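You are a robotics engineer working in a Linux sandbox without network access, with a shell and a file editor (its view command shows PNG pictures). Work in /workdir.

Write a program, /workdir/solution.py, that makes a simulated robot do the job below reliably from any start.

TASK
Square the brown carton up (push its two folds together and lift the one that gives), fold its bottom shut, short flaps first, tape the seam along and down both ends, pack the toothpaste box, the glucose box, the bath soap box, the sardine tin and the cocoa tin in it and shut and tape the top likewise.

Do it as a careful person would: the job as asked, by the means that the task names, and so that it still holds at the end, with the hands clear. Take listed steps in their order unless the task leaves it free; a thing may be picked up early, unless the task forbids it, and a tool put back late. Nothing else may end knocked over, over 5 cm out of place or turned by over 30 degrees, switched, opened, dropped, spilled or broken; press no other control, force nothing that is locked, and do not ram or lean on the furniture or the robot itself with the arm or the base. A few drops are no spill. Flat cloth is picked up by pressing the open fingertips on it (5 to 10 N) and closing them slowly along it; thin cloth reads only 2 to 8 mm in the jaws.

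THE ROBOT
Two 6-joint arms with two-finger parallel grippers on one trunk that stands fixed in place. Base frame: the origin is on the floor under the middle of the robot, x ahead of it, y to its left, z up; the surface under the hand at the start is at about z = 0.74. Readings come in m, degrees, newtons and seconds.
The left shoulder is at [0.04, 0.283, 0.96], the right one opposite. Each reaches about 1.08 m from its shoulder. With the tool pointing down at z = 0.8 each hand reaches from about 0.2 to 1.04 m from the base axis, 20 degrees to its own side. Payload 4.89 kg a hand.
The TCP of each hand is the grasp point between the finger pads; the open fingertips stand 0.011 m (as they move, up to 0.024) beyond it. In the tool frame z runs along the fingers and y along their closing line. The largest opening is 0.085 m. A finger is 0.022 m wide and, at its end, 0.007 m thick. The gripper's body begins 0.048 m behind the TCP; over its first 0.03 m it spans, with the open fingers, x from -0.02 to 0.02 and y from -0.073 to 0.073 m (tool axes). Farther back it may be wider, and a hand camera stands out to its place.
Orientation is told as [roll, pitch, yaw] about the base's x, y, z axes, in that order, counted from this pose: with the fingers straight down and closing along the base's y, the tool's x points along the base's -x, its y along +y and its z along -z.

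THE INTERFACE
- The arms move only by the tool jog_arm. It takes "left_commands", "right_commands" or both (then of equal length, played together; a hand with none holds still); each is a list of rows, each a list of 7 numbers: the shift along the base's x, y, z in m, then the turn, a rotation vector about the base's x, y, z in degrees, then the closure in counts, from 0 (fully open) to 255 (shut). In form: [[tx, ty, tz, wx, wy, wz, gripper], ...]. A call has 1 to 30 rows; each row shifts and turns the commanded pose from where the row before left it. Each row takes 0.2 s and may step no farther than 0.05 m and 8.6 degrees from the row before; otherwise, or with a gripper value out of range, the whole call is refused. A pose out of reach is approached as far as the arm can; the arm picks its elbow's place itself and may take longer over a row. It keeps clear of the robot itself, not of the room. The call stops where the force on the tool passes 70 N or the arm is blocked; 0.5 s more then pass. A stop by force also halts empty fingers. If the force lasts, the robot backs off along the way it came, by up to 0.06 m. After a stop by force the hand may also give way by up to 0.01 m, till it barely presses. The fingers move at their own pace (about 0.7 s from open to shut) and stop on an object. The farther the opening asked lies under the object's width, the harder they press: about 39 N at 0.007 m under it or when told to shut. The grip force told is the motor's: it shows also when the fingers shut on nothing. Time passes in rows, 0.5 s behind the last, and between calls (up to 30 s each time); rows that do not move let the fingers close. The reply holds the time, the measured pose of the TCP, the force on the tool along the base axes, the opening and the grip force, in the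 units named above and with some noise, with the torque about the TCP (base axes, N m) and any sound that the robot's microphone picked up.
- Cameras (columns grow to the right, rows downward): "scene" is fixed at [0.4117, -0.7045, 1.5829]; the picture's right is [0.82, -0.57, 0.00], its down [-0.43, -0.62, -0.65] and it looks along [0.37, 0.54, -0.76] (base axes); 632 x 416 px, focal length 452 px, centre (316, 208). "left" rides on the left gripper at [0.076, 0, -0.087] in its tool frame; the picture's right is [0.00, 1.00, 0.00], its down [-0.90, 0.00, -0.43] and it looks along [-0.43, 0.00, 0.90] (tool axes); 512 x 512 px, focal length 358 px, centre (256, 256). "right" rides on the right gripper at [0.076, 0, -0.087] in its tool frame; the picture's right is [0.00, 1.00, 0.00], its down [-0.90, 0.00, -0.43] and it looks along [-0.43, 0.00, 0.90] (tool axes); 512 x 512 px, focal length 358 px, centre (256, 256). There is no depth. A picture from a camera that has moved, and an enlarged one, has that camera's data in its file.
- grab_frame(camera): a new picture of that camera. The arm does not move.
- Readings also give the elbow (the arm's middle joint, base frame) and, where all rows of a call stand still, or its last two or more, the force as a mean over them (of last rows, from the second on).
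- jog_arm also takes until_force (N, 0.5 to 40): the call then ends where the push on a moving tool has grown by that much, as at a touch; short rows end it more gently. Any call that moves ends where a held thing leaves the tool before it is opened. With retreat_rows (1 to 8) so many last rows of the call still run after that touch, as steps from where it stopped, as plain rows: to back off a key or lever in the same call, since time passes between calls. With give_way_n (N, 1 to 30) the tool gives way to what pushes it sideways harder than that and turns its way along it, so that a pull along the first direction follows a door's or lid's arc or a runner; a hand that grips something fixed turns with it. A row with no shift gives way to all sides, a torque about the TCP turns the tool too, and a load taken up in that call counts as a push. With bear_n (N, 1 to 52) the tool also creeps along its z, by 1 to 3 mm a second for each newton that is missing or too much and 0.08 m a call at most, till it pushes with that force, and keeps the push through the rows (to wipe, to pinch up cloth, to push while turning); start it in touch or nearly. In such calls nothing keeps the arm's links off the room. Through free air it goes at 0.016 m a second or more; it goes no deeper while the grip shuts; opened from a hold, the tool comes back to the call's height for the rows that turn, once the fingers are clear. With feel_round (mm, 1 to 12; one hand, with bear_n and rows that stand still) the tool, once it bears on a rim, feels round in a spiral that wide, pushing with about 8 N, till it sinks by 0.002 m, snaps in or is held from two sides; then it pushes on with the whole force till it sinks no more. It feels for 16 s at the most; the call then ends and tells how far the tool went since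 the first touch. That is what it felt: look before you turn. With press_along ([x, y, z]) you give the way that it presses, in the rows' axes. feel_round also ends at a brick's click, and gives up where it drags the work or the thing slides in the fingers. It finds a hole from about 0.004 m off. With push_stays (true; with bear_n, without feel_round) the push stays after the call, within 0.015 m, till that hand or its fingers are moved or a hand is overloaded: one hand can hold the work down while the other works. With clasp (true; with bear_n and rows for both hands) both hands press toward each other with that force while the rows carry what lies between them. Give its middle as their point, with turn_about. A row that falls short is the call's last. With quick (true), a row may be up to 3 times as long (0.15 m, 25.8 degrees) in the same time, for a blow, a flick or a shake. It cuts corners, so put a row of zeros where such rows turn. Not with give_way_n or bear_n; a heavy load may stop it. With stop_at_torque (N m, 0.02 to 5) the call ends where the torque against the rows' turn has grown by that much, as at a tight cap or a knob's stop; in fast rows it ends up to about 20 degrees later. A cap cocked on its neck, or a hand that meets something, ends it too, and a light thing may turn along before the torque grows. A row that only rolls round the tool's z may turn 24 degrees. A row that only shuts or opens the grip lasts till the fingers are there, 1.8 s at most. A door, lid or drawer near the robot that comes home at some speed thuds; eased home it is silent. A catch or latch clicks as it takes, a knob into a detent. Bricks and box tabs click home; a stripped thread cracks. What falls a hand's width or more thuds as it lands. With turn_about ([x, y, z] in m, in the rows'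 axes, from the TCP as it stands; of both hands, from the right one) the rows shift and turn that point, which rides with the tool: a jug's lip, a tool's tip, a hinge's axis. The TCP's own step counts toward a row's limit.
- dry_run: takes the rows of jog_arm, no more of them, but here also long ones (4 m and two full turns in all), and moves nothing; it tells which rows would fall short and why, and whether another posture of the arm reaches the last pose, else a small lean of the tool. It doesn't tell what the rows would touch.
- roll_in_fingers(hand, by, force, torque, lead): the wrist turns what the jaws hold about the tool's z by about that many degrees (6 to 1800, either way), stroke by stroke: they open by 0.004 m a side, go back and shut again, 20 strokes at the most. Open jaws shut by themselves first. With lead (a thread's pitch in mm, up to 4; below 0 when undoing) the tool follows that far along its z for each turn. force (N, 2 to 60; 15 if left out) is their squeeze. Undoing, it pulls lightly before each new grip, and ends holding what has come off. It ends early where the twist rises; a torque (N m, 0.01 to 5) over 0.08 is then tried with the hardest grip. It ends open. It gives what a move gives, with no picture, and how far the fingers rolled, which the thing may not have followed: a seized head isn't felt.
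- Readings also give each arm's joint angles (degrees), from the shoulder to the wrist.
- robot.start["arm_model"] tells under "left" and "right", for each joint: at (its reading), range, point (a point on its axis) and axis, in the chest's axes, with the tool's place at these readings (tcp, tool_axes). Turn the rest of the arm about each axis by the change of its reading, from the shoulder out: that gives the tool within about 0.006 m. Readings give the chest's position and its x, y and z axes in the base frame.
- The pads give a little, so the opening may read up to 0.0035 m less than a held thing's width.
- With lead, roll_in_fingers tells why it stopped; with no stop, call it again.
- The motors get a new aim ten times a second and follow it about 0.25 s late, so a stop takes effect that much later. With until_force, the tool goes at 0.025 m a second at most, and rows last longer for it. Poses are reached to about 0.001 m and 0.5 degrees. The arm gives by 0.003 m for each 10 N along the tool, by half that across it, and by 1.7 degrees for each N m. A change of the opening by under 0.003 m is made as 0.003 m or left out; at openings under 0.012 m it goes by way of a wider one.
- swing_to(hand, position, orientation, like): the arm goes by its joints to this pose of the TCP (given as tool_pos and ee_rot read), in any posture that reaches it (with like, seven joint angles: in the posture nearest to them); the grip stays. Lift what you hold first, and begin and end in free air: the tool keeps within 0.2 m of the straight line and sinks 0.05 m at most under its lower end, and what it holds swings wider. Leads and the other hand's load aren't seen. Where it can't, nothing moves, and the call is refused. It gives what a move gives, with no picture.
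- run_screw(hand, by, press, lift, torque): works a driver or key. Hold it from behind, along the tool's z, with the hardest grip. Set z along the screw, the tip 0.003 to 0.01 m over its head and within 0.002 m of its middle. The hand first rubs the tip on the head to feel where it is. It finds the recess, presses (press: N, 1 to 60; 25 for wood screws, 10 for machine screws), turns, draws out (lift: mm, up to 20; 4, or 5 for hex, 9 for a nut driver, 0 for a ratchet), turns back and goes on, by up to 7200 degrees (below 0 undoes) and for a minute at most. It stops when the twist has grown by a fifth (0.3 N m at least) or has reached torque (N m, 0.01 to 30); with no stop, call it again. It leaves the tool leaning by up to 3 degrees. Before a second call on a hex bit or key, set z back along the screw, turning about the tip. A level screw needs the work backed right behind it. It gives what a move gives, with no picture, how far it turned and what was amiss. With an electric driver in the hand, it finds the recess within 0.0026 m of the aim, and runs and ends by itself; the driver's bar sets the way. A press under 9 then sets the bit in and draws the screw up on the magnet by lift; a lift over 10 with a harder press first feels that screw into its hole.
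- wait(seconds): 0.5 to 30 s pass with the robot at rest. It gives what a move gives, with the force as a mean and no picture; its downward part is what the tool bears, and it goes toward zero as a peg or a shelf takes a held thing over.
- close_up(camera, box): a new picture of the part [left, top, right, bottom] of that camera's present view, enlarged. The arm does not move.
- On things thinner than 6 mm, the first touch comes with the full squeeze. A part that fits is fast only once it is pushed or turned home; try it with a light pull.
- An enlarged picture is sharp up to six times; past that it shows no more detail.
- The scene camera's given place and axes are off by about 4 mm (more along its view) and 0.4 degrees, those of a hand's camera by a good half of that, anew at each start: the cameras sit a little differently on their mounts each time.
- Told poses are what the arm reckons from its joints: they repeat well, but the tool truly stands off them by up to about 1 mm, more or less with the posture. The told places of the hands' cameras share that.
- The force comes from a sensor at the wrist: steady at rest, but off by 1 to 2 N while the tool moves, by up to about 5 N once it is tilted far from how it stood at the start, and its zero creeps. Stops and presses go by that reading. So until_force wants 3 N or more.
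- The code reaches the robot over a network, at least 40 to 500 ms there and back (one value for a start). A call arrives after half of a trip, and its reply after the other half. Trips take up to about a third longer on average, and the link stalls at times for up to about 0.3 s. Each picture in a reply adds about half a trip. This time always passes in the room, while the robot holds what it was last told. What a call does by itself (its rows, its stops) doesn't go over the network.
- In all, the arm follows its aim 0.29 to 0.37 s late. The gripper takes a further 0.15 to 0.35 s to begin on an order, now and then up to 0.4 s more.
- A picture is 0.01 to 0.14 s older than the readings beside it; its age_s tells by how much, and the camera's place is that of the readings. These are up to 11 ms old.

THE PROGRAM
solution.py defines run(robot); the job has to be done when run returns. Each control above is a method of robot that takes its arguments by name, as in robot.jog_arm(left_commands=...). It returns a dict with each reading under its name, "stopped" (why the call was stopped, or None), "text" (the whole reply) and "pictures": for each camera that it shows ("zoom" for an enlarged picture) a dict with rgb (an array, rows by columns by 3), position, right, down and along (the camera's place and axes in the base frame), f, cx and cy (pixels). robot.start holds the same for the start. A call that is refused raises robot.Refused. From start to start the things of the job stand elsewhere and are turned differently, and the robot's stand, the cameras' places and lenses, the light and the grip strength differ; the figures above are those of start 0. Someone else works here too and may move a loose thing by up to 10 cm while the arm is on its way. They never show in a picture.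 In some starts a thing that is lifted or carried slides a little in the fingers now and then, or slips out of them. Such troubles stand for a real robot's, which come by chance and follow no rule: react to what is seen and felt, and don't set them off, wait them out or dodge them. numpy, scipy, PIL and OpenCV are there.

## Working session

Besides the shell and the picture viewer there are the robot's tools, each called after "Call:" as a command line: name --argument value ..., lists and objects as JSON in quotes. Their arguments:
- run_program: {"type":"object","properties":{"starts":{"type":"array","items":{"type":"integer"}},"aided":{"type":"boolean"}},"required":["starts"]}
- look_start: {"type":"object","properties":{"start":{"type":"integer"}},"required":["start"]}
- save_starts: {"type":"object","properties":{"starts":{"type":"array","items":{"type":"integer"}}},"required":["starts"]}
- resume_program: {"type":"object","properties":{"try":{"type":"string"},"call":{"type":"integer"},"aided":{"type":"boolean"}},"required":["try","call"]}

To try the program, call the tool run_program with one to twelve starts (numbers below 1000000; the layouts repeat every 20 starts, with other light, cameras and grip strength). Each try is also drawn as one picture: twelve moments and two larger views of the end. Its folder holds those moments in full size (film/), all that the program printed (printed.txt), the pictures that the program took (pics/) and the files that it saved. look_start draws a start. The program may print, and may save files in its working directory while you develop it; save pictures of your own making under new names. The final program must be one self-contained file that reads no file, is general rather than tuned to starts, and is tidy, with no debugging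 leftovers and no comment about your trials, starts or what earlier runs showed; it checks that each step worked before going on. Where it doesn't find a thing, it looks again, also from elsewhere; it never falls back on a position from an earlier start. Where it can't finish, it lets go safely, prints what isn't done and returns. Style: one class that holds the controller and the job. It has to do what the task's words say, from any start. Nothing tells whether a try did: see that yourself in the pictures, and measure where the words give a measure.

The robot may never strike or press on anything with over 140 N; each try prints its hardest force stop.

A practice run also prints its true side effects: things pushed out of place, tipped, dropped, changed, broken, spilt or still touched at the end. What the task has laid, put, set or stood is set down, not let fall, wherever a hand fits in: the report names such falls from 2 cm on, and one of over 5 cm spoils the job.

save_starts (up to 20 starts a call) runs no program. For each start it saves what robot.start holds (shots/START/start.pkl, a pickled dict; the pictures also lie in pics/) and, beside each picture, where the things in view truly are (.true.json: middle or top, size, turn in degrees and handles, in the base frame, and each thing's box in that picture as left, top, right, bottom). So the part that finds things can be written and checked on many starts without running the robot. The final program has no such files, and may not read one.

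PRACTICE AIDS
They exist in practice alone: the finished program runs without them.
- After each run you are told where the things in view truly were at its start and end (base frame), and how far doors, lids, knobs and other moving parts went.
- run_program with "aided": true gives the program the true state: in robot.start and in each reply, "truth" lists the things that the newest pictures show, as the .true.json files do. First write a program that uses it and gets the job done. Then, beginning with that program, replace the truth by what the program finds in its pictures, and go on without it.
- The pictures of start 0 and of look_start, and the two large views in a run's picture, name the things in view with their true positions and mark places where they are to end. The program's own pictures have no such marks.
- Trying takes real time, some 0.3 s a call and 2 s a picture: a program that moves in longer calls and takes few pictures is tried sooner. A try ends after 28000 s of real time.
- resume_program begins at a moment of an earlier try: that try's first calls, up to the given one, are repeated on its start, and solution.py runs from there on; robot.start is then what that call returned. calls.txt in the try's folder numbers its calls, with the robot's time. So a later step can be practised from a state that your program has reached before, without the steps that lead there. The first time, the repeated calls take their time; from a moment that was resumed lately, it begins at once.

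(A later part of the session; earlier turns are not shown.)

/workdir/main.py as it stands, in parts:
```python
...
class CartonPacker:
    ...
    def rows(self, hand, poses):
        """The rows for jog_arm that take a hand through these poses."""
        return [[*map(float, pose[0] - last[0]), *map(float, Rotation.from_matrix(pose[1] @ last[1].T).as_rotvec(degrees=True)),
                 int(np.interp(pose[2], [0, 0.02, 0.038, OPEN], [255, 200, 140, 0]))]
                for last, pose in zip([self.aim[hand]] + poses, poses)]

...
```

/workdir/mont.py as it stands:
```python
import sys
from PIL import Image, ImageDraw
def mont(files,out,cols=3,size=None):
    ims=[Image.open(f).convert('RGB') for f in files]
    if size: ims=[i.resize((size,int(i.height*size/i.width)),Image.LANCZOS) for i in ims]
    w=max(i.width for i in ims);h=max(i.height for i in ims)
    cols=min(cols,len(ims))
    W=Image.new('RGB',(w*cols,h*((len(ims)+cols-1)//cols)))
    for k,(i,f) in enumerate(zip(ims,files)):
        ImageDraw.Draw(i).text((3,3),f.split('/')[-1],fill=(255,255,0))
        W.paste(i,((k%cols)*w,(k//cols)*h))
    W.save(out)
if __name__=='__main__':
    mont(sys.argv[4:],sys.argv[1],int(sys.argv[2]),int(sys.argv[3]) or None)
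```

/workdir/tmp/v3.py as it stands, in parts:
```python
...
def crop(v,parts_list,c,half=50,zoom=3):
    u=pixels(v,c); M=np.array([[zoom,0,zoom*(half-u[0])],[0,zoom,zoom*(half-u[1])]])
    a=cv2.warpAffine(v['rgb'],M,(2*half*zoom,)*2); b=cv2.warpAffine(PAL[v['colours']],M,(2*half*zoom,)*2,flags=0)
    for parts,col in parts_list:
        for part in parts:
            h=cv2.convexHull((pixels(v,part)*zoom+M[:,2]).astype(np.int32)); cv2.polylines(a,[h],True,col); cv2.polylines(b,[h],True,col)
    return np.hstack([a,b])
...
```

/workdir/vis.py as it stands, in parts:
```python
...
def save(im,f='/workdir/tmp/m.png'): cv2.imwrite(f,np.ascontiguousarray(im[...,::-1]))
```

View /workdir/tmp/m1.png

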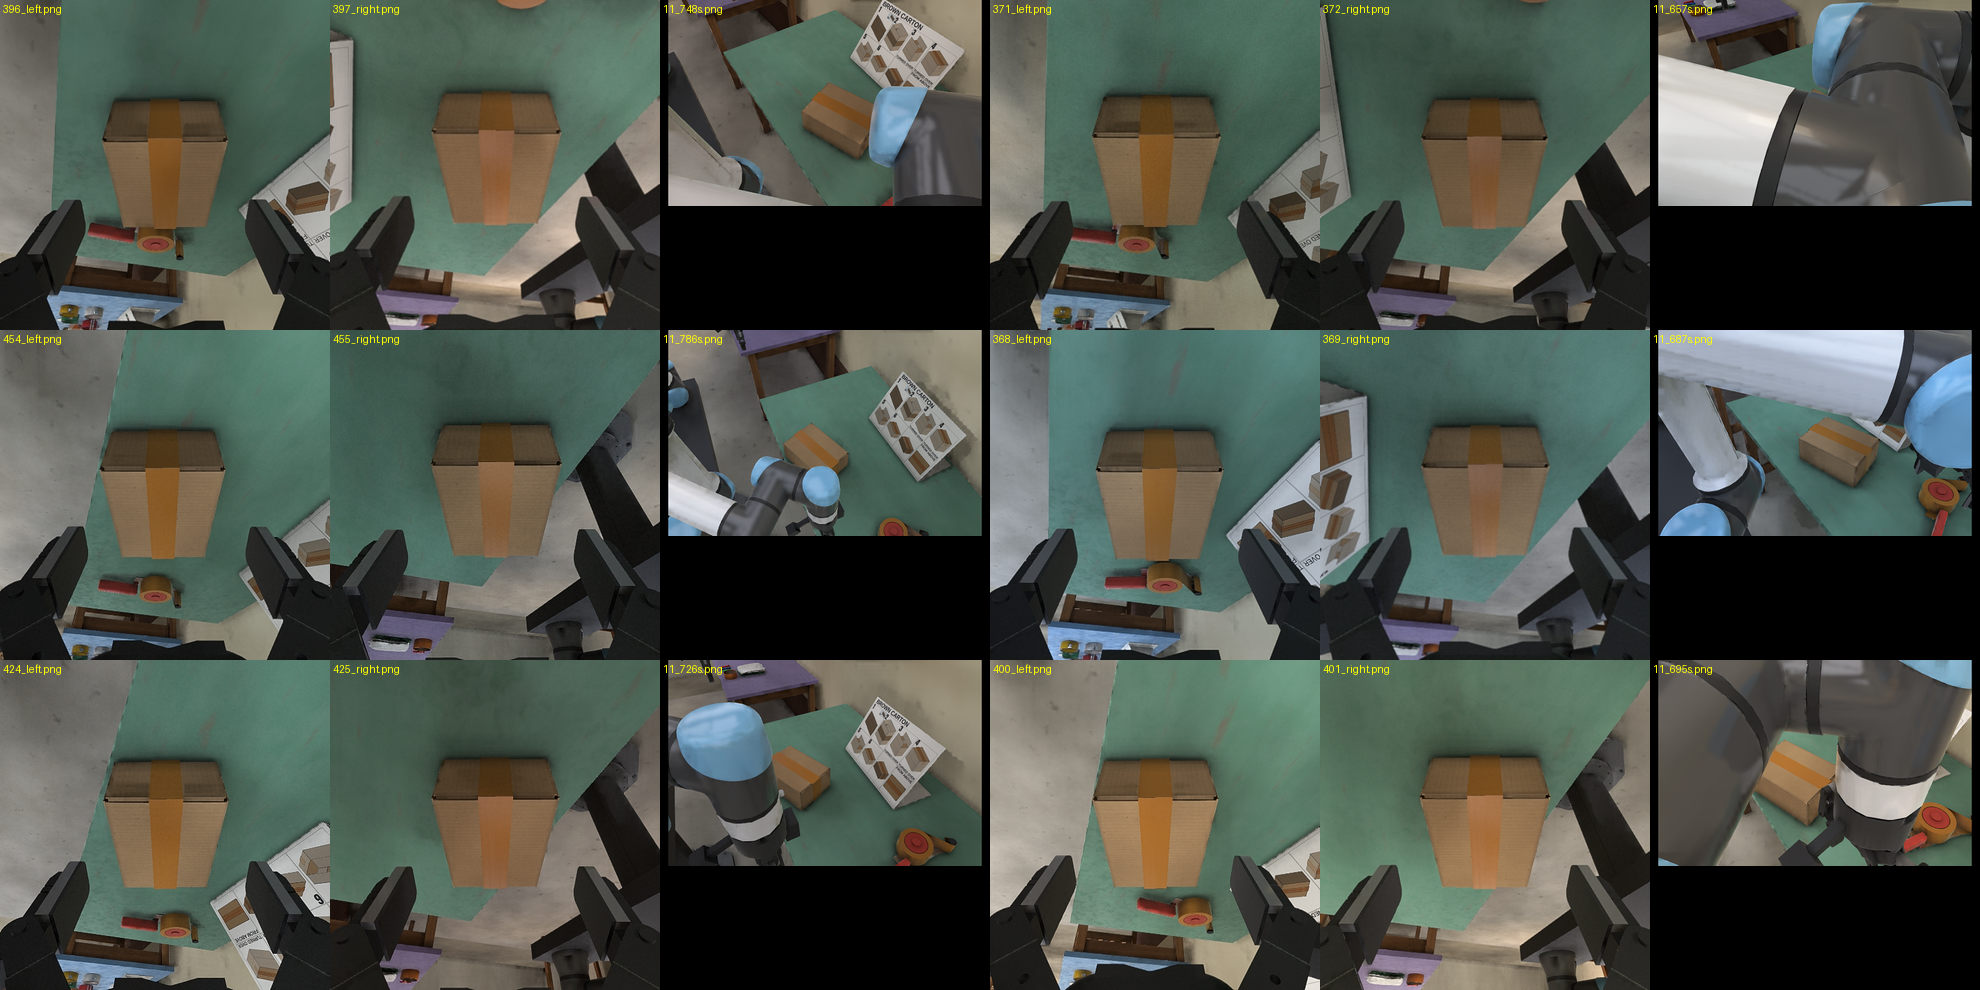

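View /workdir/tmp/m2.png

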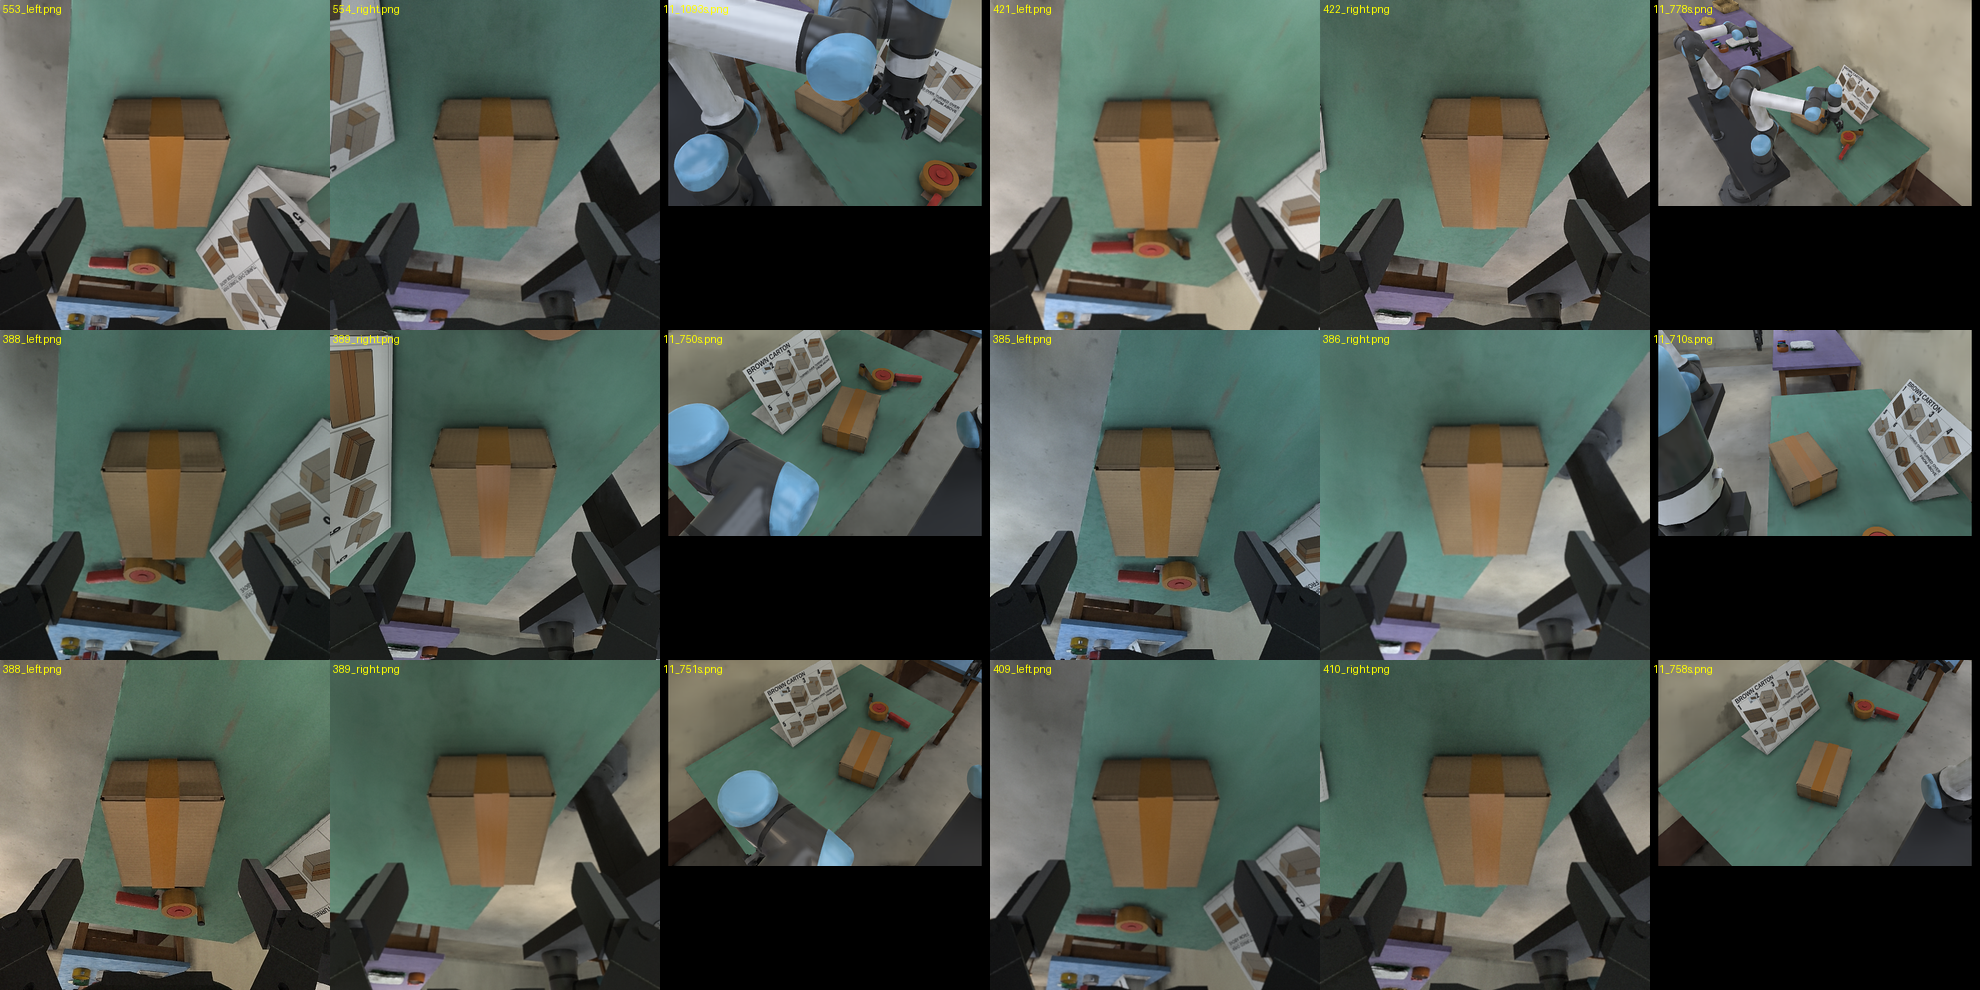

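```bash
cd /workdir; d=runs/055_start242; grep grab $d/calls.txt | awk '{printf "%s@%s ",$1,$2}'; echo; ls $d/pics/*.png | xargs -n1 basename | tr '\n' ' '; echo; awk '{printf "%s:%.1f%s ", $1, $2-p, ($4=="grab_frame"?"P":""); p=$2}' $d/calls.txt | cut -d' ' -f78-300
```

```text
2@2.5 3@3.0 5@6.2 6@6.7 8@13.3 18@37.2 28@61.6 38@84.0 39@84.5 58@119.2 59@119.8 69@141.2 70@141.7 92@194.3 95@205.2 99@211.5 101@215.0 108@234.8 110@238.8 112@242.0 114@246.0 124@269.3 126@273.3 128@277.7 130@281.6 132@286.5 141@310.6 143@314.7 145@318.0 147@321.5 163@351.9 165@356.2 167@359.4 169@363.0 187@396.9 189@401.1 191@404.5 193@407.7 195@411.3 197@415.2 199@419.2 209@452.0 211@458.8 215@465.1 217@468.8 224@486.9 226@490.7 228@493.9 230@497.9 232@503.2 241@532.1 243@539.5 247@545.8 249@549.3 252@562.6 309@659.0 312@670.3 313@670.9 323@691.7 324@692.3 334@713.7 335@714.2 337@719.1 344@734.0 350@754.5 357@769.5 363@790.1 370@805.0 377@825.1 384@841.0 391@861.8 398@876.5 404@897.1 405@897.6 427@950.5 430@962.4 434@968.5 436@972.0 439@984.5 493@1075.8 496@1086.6 497@1087.2 
000_left.png 000_right.png 000_scene.png 002_left.png 003_right.png 006_left.png 007_right.png 010_left.png 024_left.png 038_left.png 051_left.png 052_right.png 077_left.png 078_right.png 091_left.png 092_right.png 119_right.png 123_right.png 127_right.png 129_right.png 138_right.png 140_right.png 142_right.png 144_right.png 156_right.png 158_right.png 160_right.png 163_right.png 165_right.png 175_right.png 178_right.png 180_right.png 182_right.png 200_right.png 202_right.png 204_right.png 206_right.png 226_right.png 228_right.png 230_right.png 232_right.png 234_right.png 236_right.png 239_right.png 250_right.png 252_right.png 256_right.png 259_right.png 266_right.png 269_right.png 271_right.png 273_right.png 275_right.png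 285_right.png 287_right.png 291_right.png 294_right.png 297_right.png 357_right.png 360_left.png 361_right.png 372_left.png 373_right.png 383_left.png 384_right.png 386_left.png 394_right.png 400_left.png 408_right.png 414_left.png 422_right.png 429_left.png 436_right.png 444_left.png 451_right.png 457_left.png 458_right.png 482_right.png 485_right.png 489_right.png 491_right.png 494_right.png 550_right.png 553_left.png 554_right.png 
78:1.3 79:2.1 80:1.5 81:5.1 82:1.9 83:3.5 84:1.6 85:2.9 86:1.9 87:1.9 88:3.3 89:2.0 90:1.5 91:1.7 92:0.3P 93:7.3 94:3.3 95:0.3P 96:1.6 97:2.5 98:1.9 99:0.3P 100:3.2 101:0.3P 102:7.3 103:3.6 104:1.6 105:1.4 106:1.5 107:4.1 108:0.3P 109:3.7 110:0.3P 111:2.9 112:0.3P 113:3.7 114:0.3P 115:4.4 116:6.4 117:1.1 118:1.1 119:1.1 120:1.0 121:3.1 122:1.7 123:3.1 124:0.3P 125:3.7 126:0.3P 127:4.1 128:0.3P 129:3.6 130:0.3P 131:4.6 132:0.3P 133:4.1 134:3.6 135:2.1 136:6.6 137:1.4 138:1.5 139:1.5 140:3.0 141:0.3P 142:3.8 143:0.3P 144:3.0 145:0.3P 146:3.2 147:0.3P 148:4.7 149:6.4 150:1.1 151:1.1 152:1.9 153:1.1 154:1.1 155:1.1 156:1.1 157:1.1 158:1.1 159:1.5 160:1.5 161:2.3 162:3.0 163:0.3P 164:4.0 165:0.3P 166:3.0 167:0.2P 168:3.3 169:0.3P 170:5.4 171:7.3 172:1.1 173:1.0 174:1.1 175:1.1 176:1.1 177:1.1 178:1.1 179:1.1 180:1.1 181:1.1 182:1.0 183:1.5 184:1.5 185:2.3 186:3.7 187:0.3P 188:4.0 189:0.2P 190:3.1 191:0.3P 192:2.9 193:0.3P 194:3.4 195:0.2P 196:3.6 197:0.3P 198:3.7 199:0.3P 200:3.4 201:6.9 202:2.1 203:6.9 204:1.6 205:1.7 206:1.9 207:6.9 208:1.1 209:0.3P 210:6.5 211:0.3P 212:1.6 213:2.5 214:1.9 215:0.3P 216:3.4 217:0.3P 218:7.2 219:1.9 220:1.5 221:1.4 222:1.5 223:4.3 224:0.3P 225:3.5 226:0.3P 227:2.9 228:0.3P 229:3.7 230:0.3P 231:5.0 232:0.3P 233:2.5 234:6.9 235:2.3 236:4.8 237:2.1 238:1.9 239:6.9 240:1.3 241:0.2P 242:7.1 243:0.3P 244:1.7 245:2.4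 246:1.9 247:0.3P 248:3.2 249:0.3P 250:7.2 251:5.7 252:0.4P 253:1.4 254:1.0 255:1.1 256:1.1 257:1.1 258:2.1 259:1.1 260:1.1 261:1.1 262:1.1 263:1.1 264:1.3 265:1.3 266:1.2 267:1.3 268:4.8 269:1.1 270:1.1 271:1.2 272:1.6 273:1.4 274:1.5 275:4.1 276:1.1 277:1.2 278:1.1 279:1.5 280:1.5 281:1.4 282:1.5 283:1.5 284:3.5 285:1.3 286:1.1 287:1.1 288:1.1 289:1.1 290:1.1 291:1.0 292:1.1 293:1.1 294:1.4 295:1.0 296:1.1 297:1.2 298:1.2 299:1.1 300:1.9
```

View /workdir/runs/055_start242/film.png

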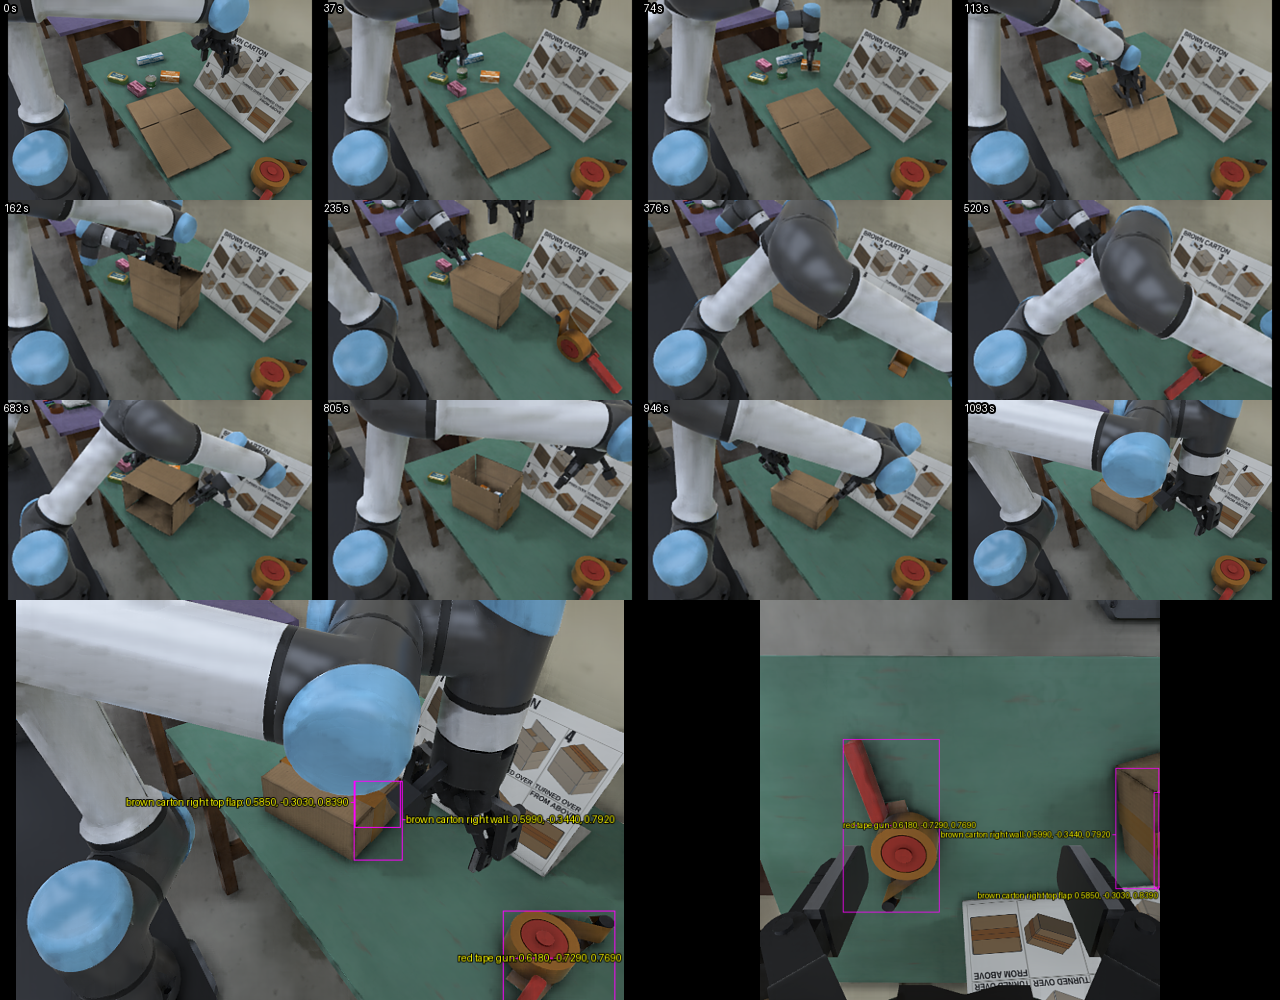

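```bash
cd /workdir/runs/055_start242/pics; python3 ../../../mont.py ../../../tmp/m.png 8 250 129_right.png 138_right.png 140_right.png 142_right.png 144_right.png 156_right.png 158_right.png 160_right.png 163_right.png 165_right.png 175_right.png 178_right.png 180_right.png 182_right.png 200_right.png 202_right.png 204_right.png 206_right.png 226_right.png 228_right.png 230_right.png 232_right.png 234_right.png 236_right.png 239_right.png 250_right.png 252_right.png 256_right.png 259_right.png 266_right.png 269_right.png 271_right.png 273_right.png 275_right.png 285_right.png 287_right.png 291_right.png 294_right.png 297_right.png; cd /workdir; grep -n "def draw" -A38 src/g_goods.py
```

```text
170:    def draw(self, hand, name, goal, force):
171-        """Draws a thing over the table to a place, under the shut fingertips."""
172-        way = (goal - self.places[name]) * [1, 1, 0]
173-        start = shifted(self.fingertip_pose(hand, self.top(name), way), -0.008 * way / np.linalg.norm(way))
174-        self.hover(hand, backed(start, 0.13))
175-        if self.move({hand: [shifted(start, 0.036 * Z), start]}, guard=15):
176-            raise RuntimeError(f"the hand met something at the {name}")
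177-        self.press({hand: -Z}, force, 0.025)
178-        self.move({hand: [shifted(self.aim[hand], way)]}, step=0.012)
179-        self.places[name] = self.places[name] + way
180-        self.withdraw(hand)
181-
182-    def withdraw(self, hand):
183-        self.fly({hand: [shifted(self.aim[hand], 0.05 * Z), shifted(backed(self.aim[hand], 0.07), 0.05 * Z)]})
184-
185-    def move_good(self, name, keep_out, grasp):
186-        """Puts a good somewhere free: in the fingers if they get at it, else by drawing it along."""
187-        goal = self.free_place(name, keep_out if grasp else [], straight=not grasp)
188-        if goal is None:
189-            raise RuntimeError(f"there is no free place for the {name}")
190-        if not grasp:
191-            return self.draw("left", name, goal, 4.0)
192-        self.take_good(name, *grasp)
193-        self.move({"left": [self.grasp_pose(name, goal, grasp[0], lift) for lift in (CARRY_HEIGHT, 0.035)]}, step=0.035)
194-        if not self.lower_good(name, goal, grasp[0], 0.0, 0.022):
195-            raise RuntimeError(f"the {name} does not come to rest on the table")
196-        self.places[name] = goal
197-        return self.withdraw("left")
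198-
199-    def lower_into_carton(self, name, u, v):
200-        """Sets the held good down at that spot, or a little beside it if it catches on the walls; tells whether it did."""
201-        heading = self.carton[2] - 90 * (name == ROUND)
202-        for across, inward in ((0.0, 0.0), (-0.006, 0.005), (0.006, 0.005), (0.0, 0.01)):
203-            place = self.at(u + across, v - np.sign(v) * inward, 0)
204-            self.fly({"left": [self.grasp_pose(name, place, heading, OVER_RIM)]})
205-            done = self.lower_good(name, place, heading, FLOOR, CEILING - self.size(name)[2])
206-            caught = self.measured("left")[0][2] > self.grasp_pose(name, place, heading, CEILING - 0.008)[0][2]
207-            if done:
208-                del self.places[name]
```

View /workdir/tmp/m.png

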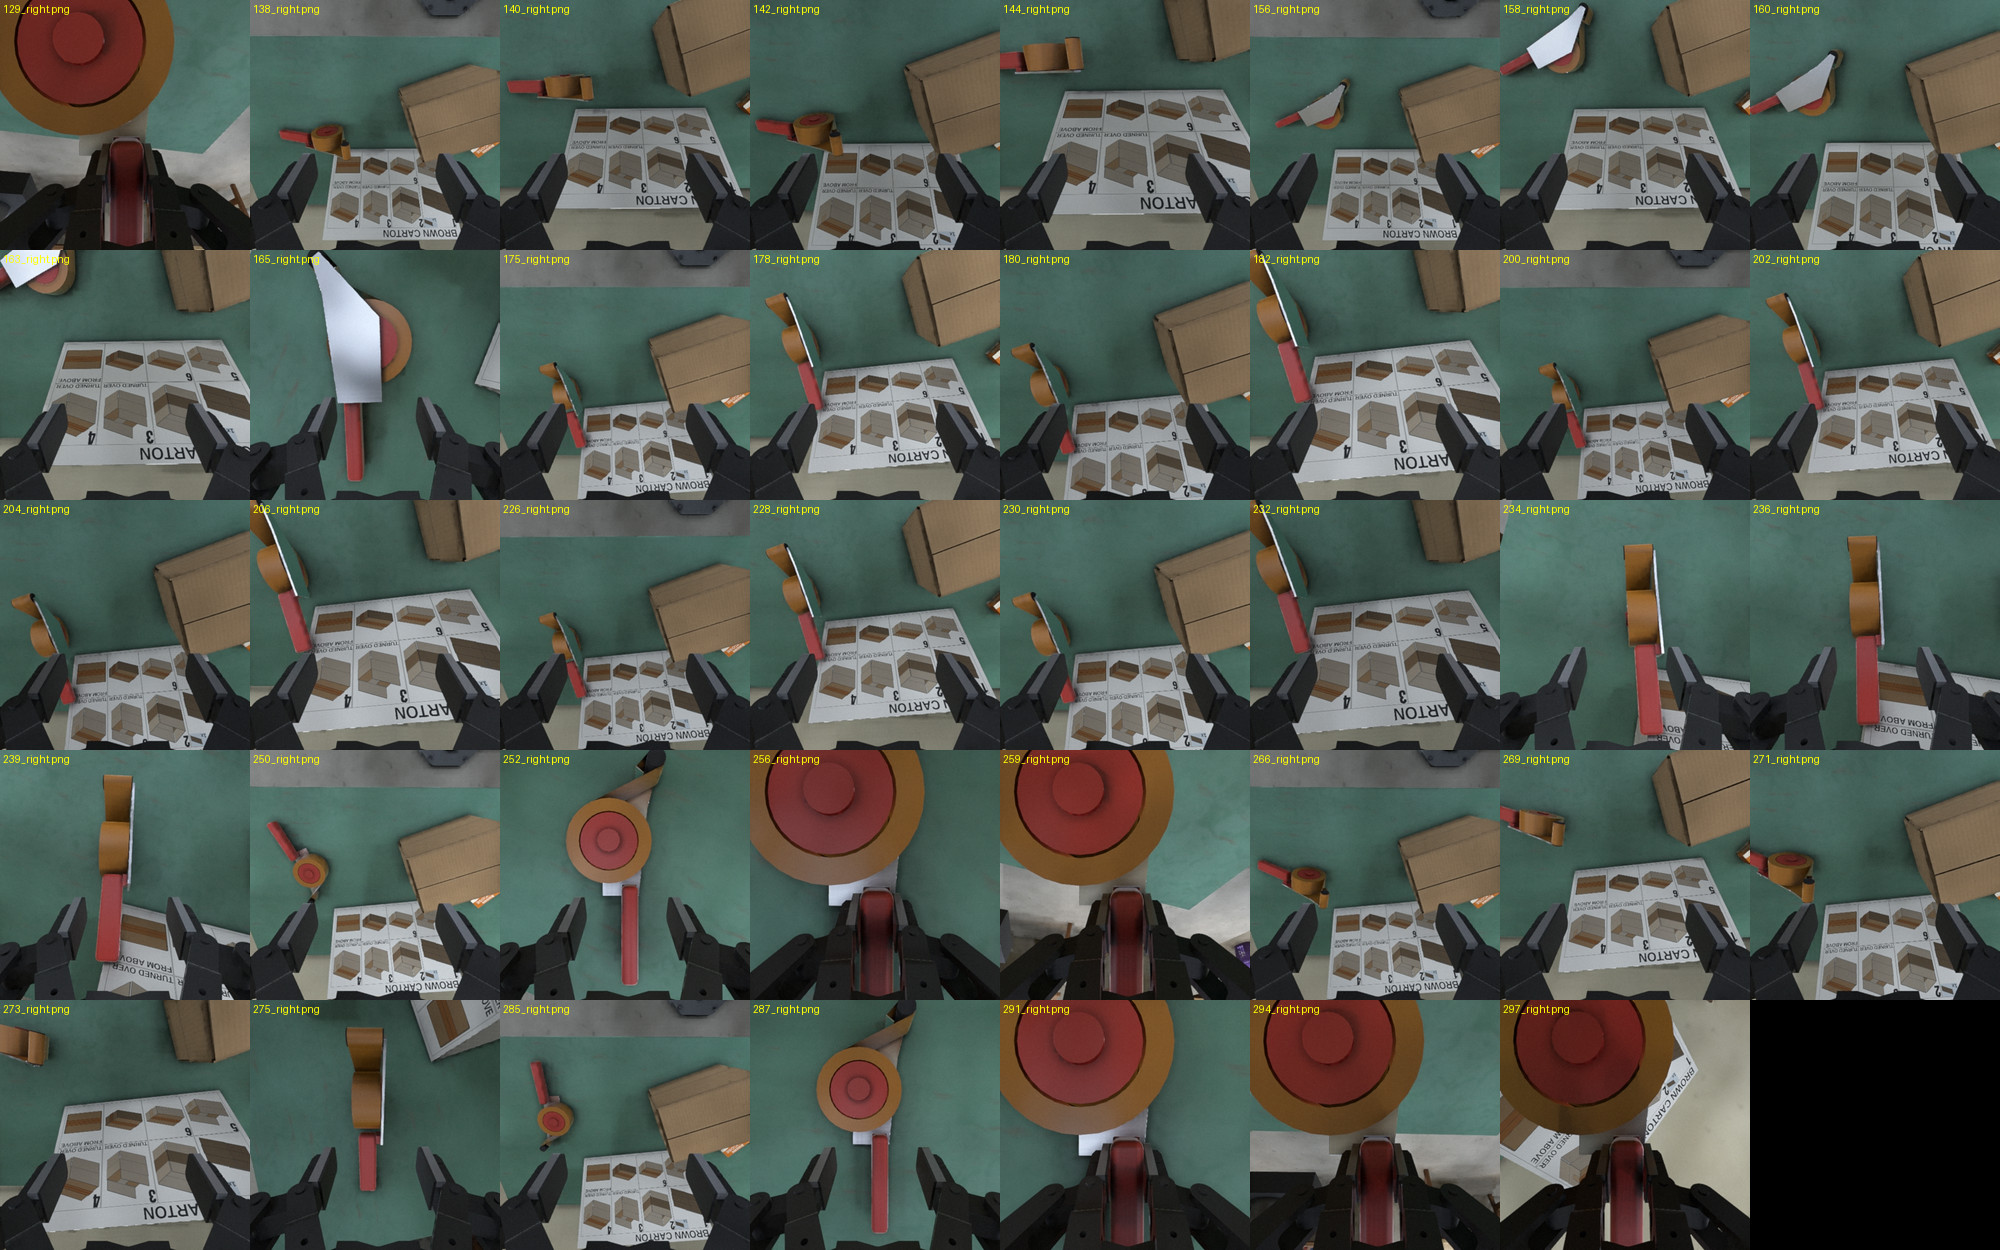

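```bash
cd /workdir; cat > chk.py <<'EOF'
import sys,glob,os
from PIL import Image, ImageDraw
run=sys.argv[1]; rows=[]
for d in sorted(glob.glob(f'runs/{run}_start*')):
    P=sorted(f for f in glob.glob(d+'/pics/*.png') if not os.path.basename(f).startswith('000'))
    n=[int(os.path.basename(f)[:3]) for f in P]; L=['left' in f for f in P]
    pairs=[i for i in range(len(P)-1) if L[i] and not L[i+1] and n[i+1]==n[i]+1]
    after=[i for i in pairs if i>=5 and not any(L[i-5:i])]
    bot=[i for i in after if i<pairs[-4]] if len(pairs)>4 else []
    pick=([bot[-1],bot[-1]+1] if bot else [0,0])+[pairs[-2],pairs[-2]+1,pairs[-1],pairs[-1]+1]
    rows.append((d.split('start')[1],[P[i] for i in pick]))
S=165
for part in range(0,len(rows),12):
    R=rows[part:part+12]; im=Image.new('RGB',(S*12,int(S*1.25)*((len(R)+1)//2)))
    for k,(s,fs) in enumerate(R):
        for j,f in enumerate(fs):
            t=Image.open(f).crop((136,90,376,390)).resize((S,int(S*1.25)),Image.LANCZOS); ImageDraw.Draw(t).text((2,2),s,fill='yellow')
            im.paste(t,(S*(6*(k%2)+j),int(S*1.25)*(k//2)))
    im.save('tmp/m.png')
EOF
python3 chk.py 055
```

```text
(no output)
```

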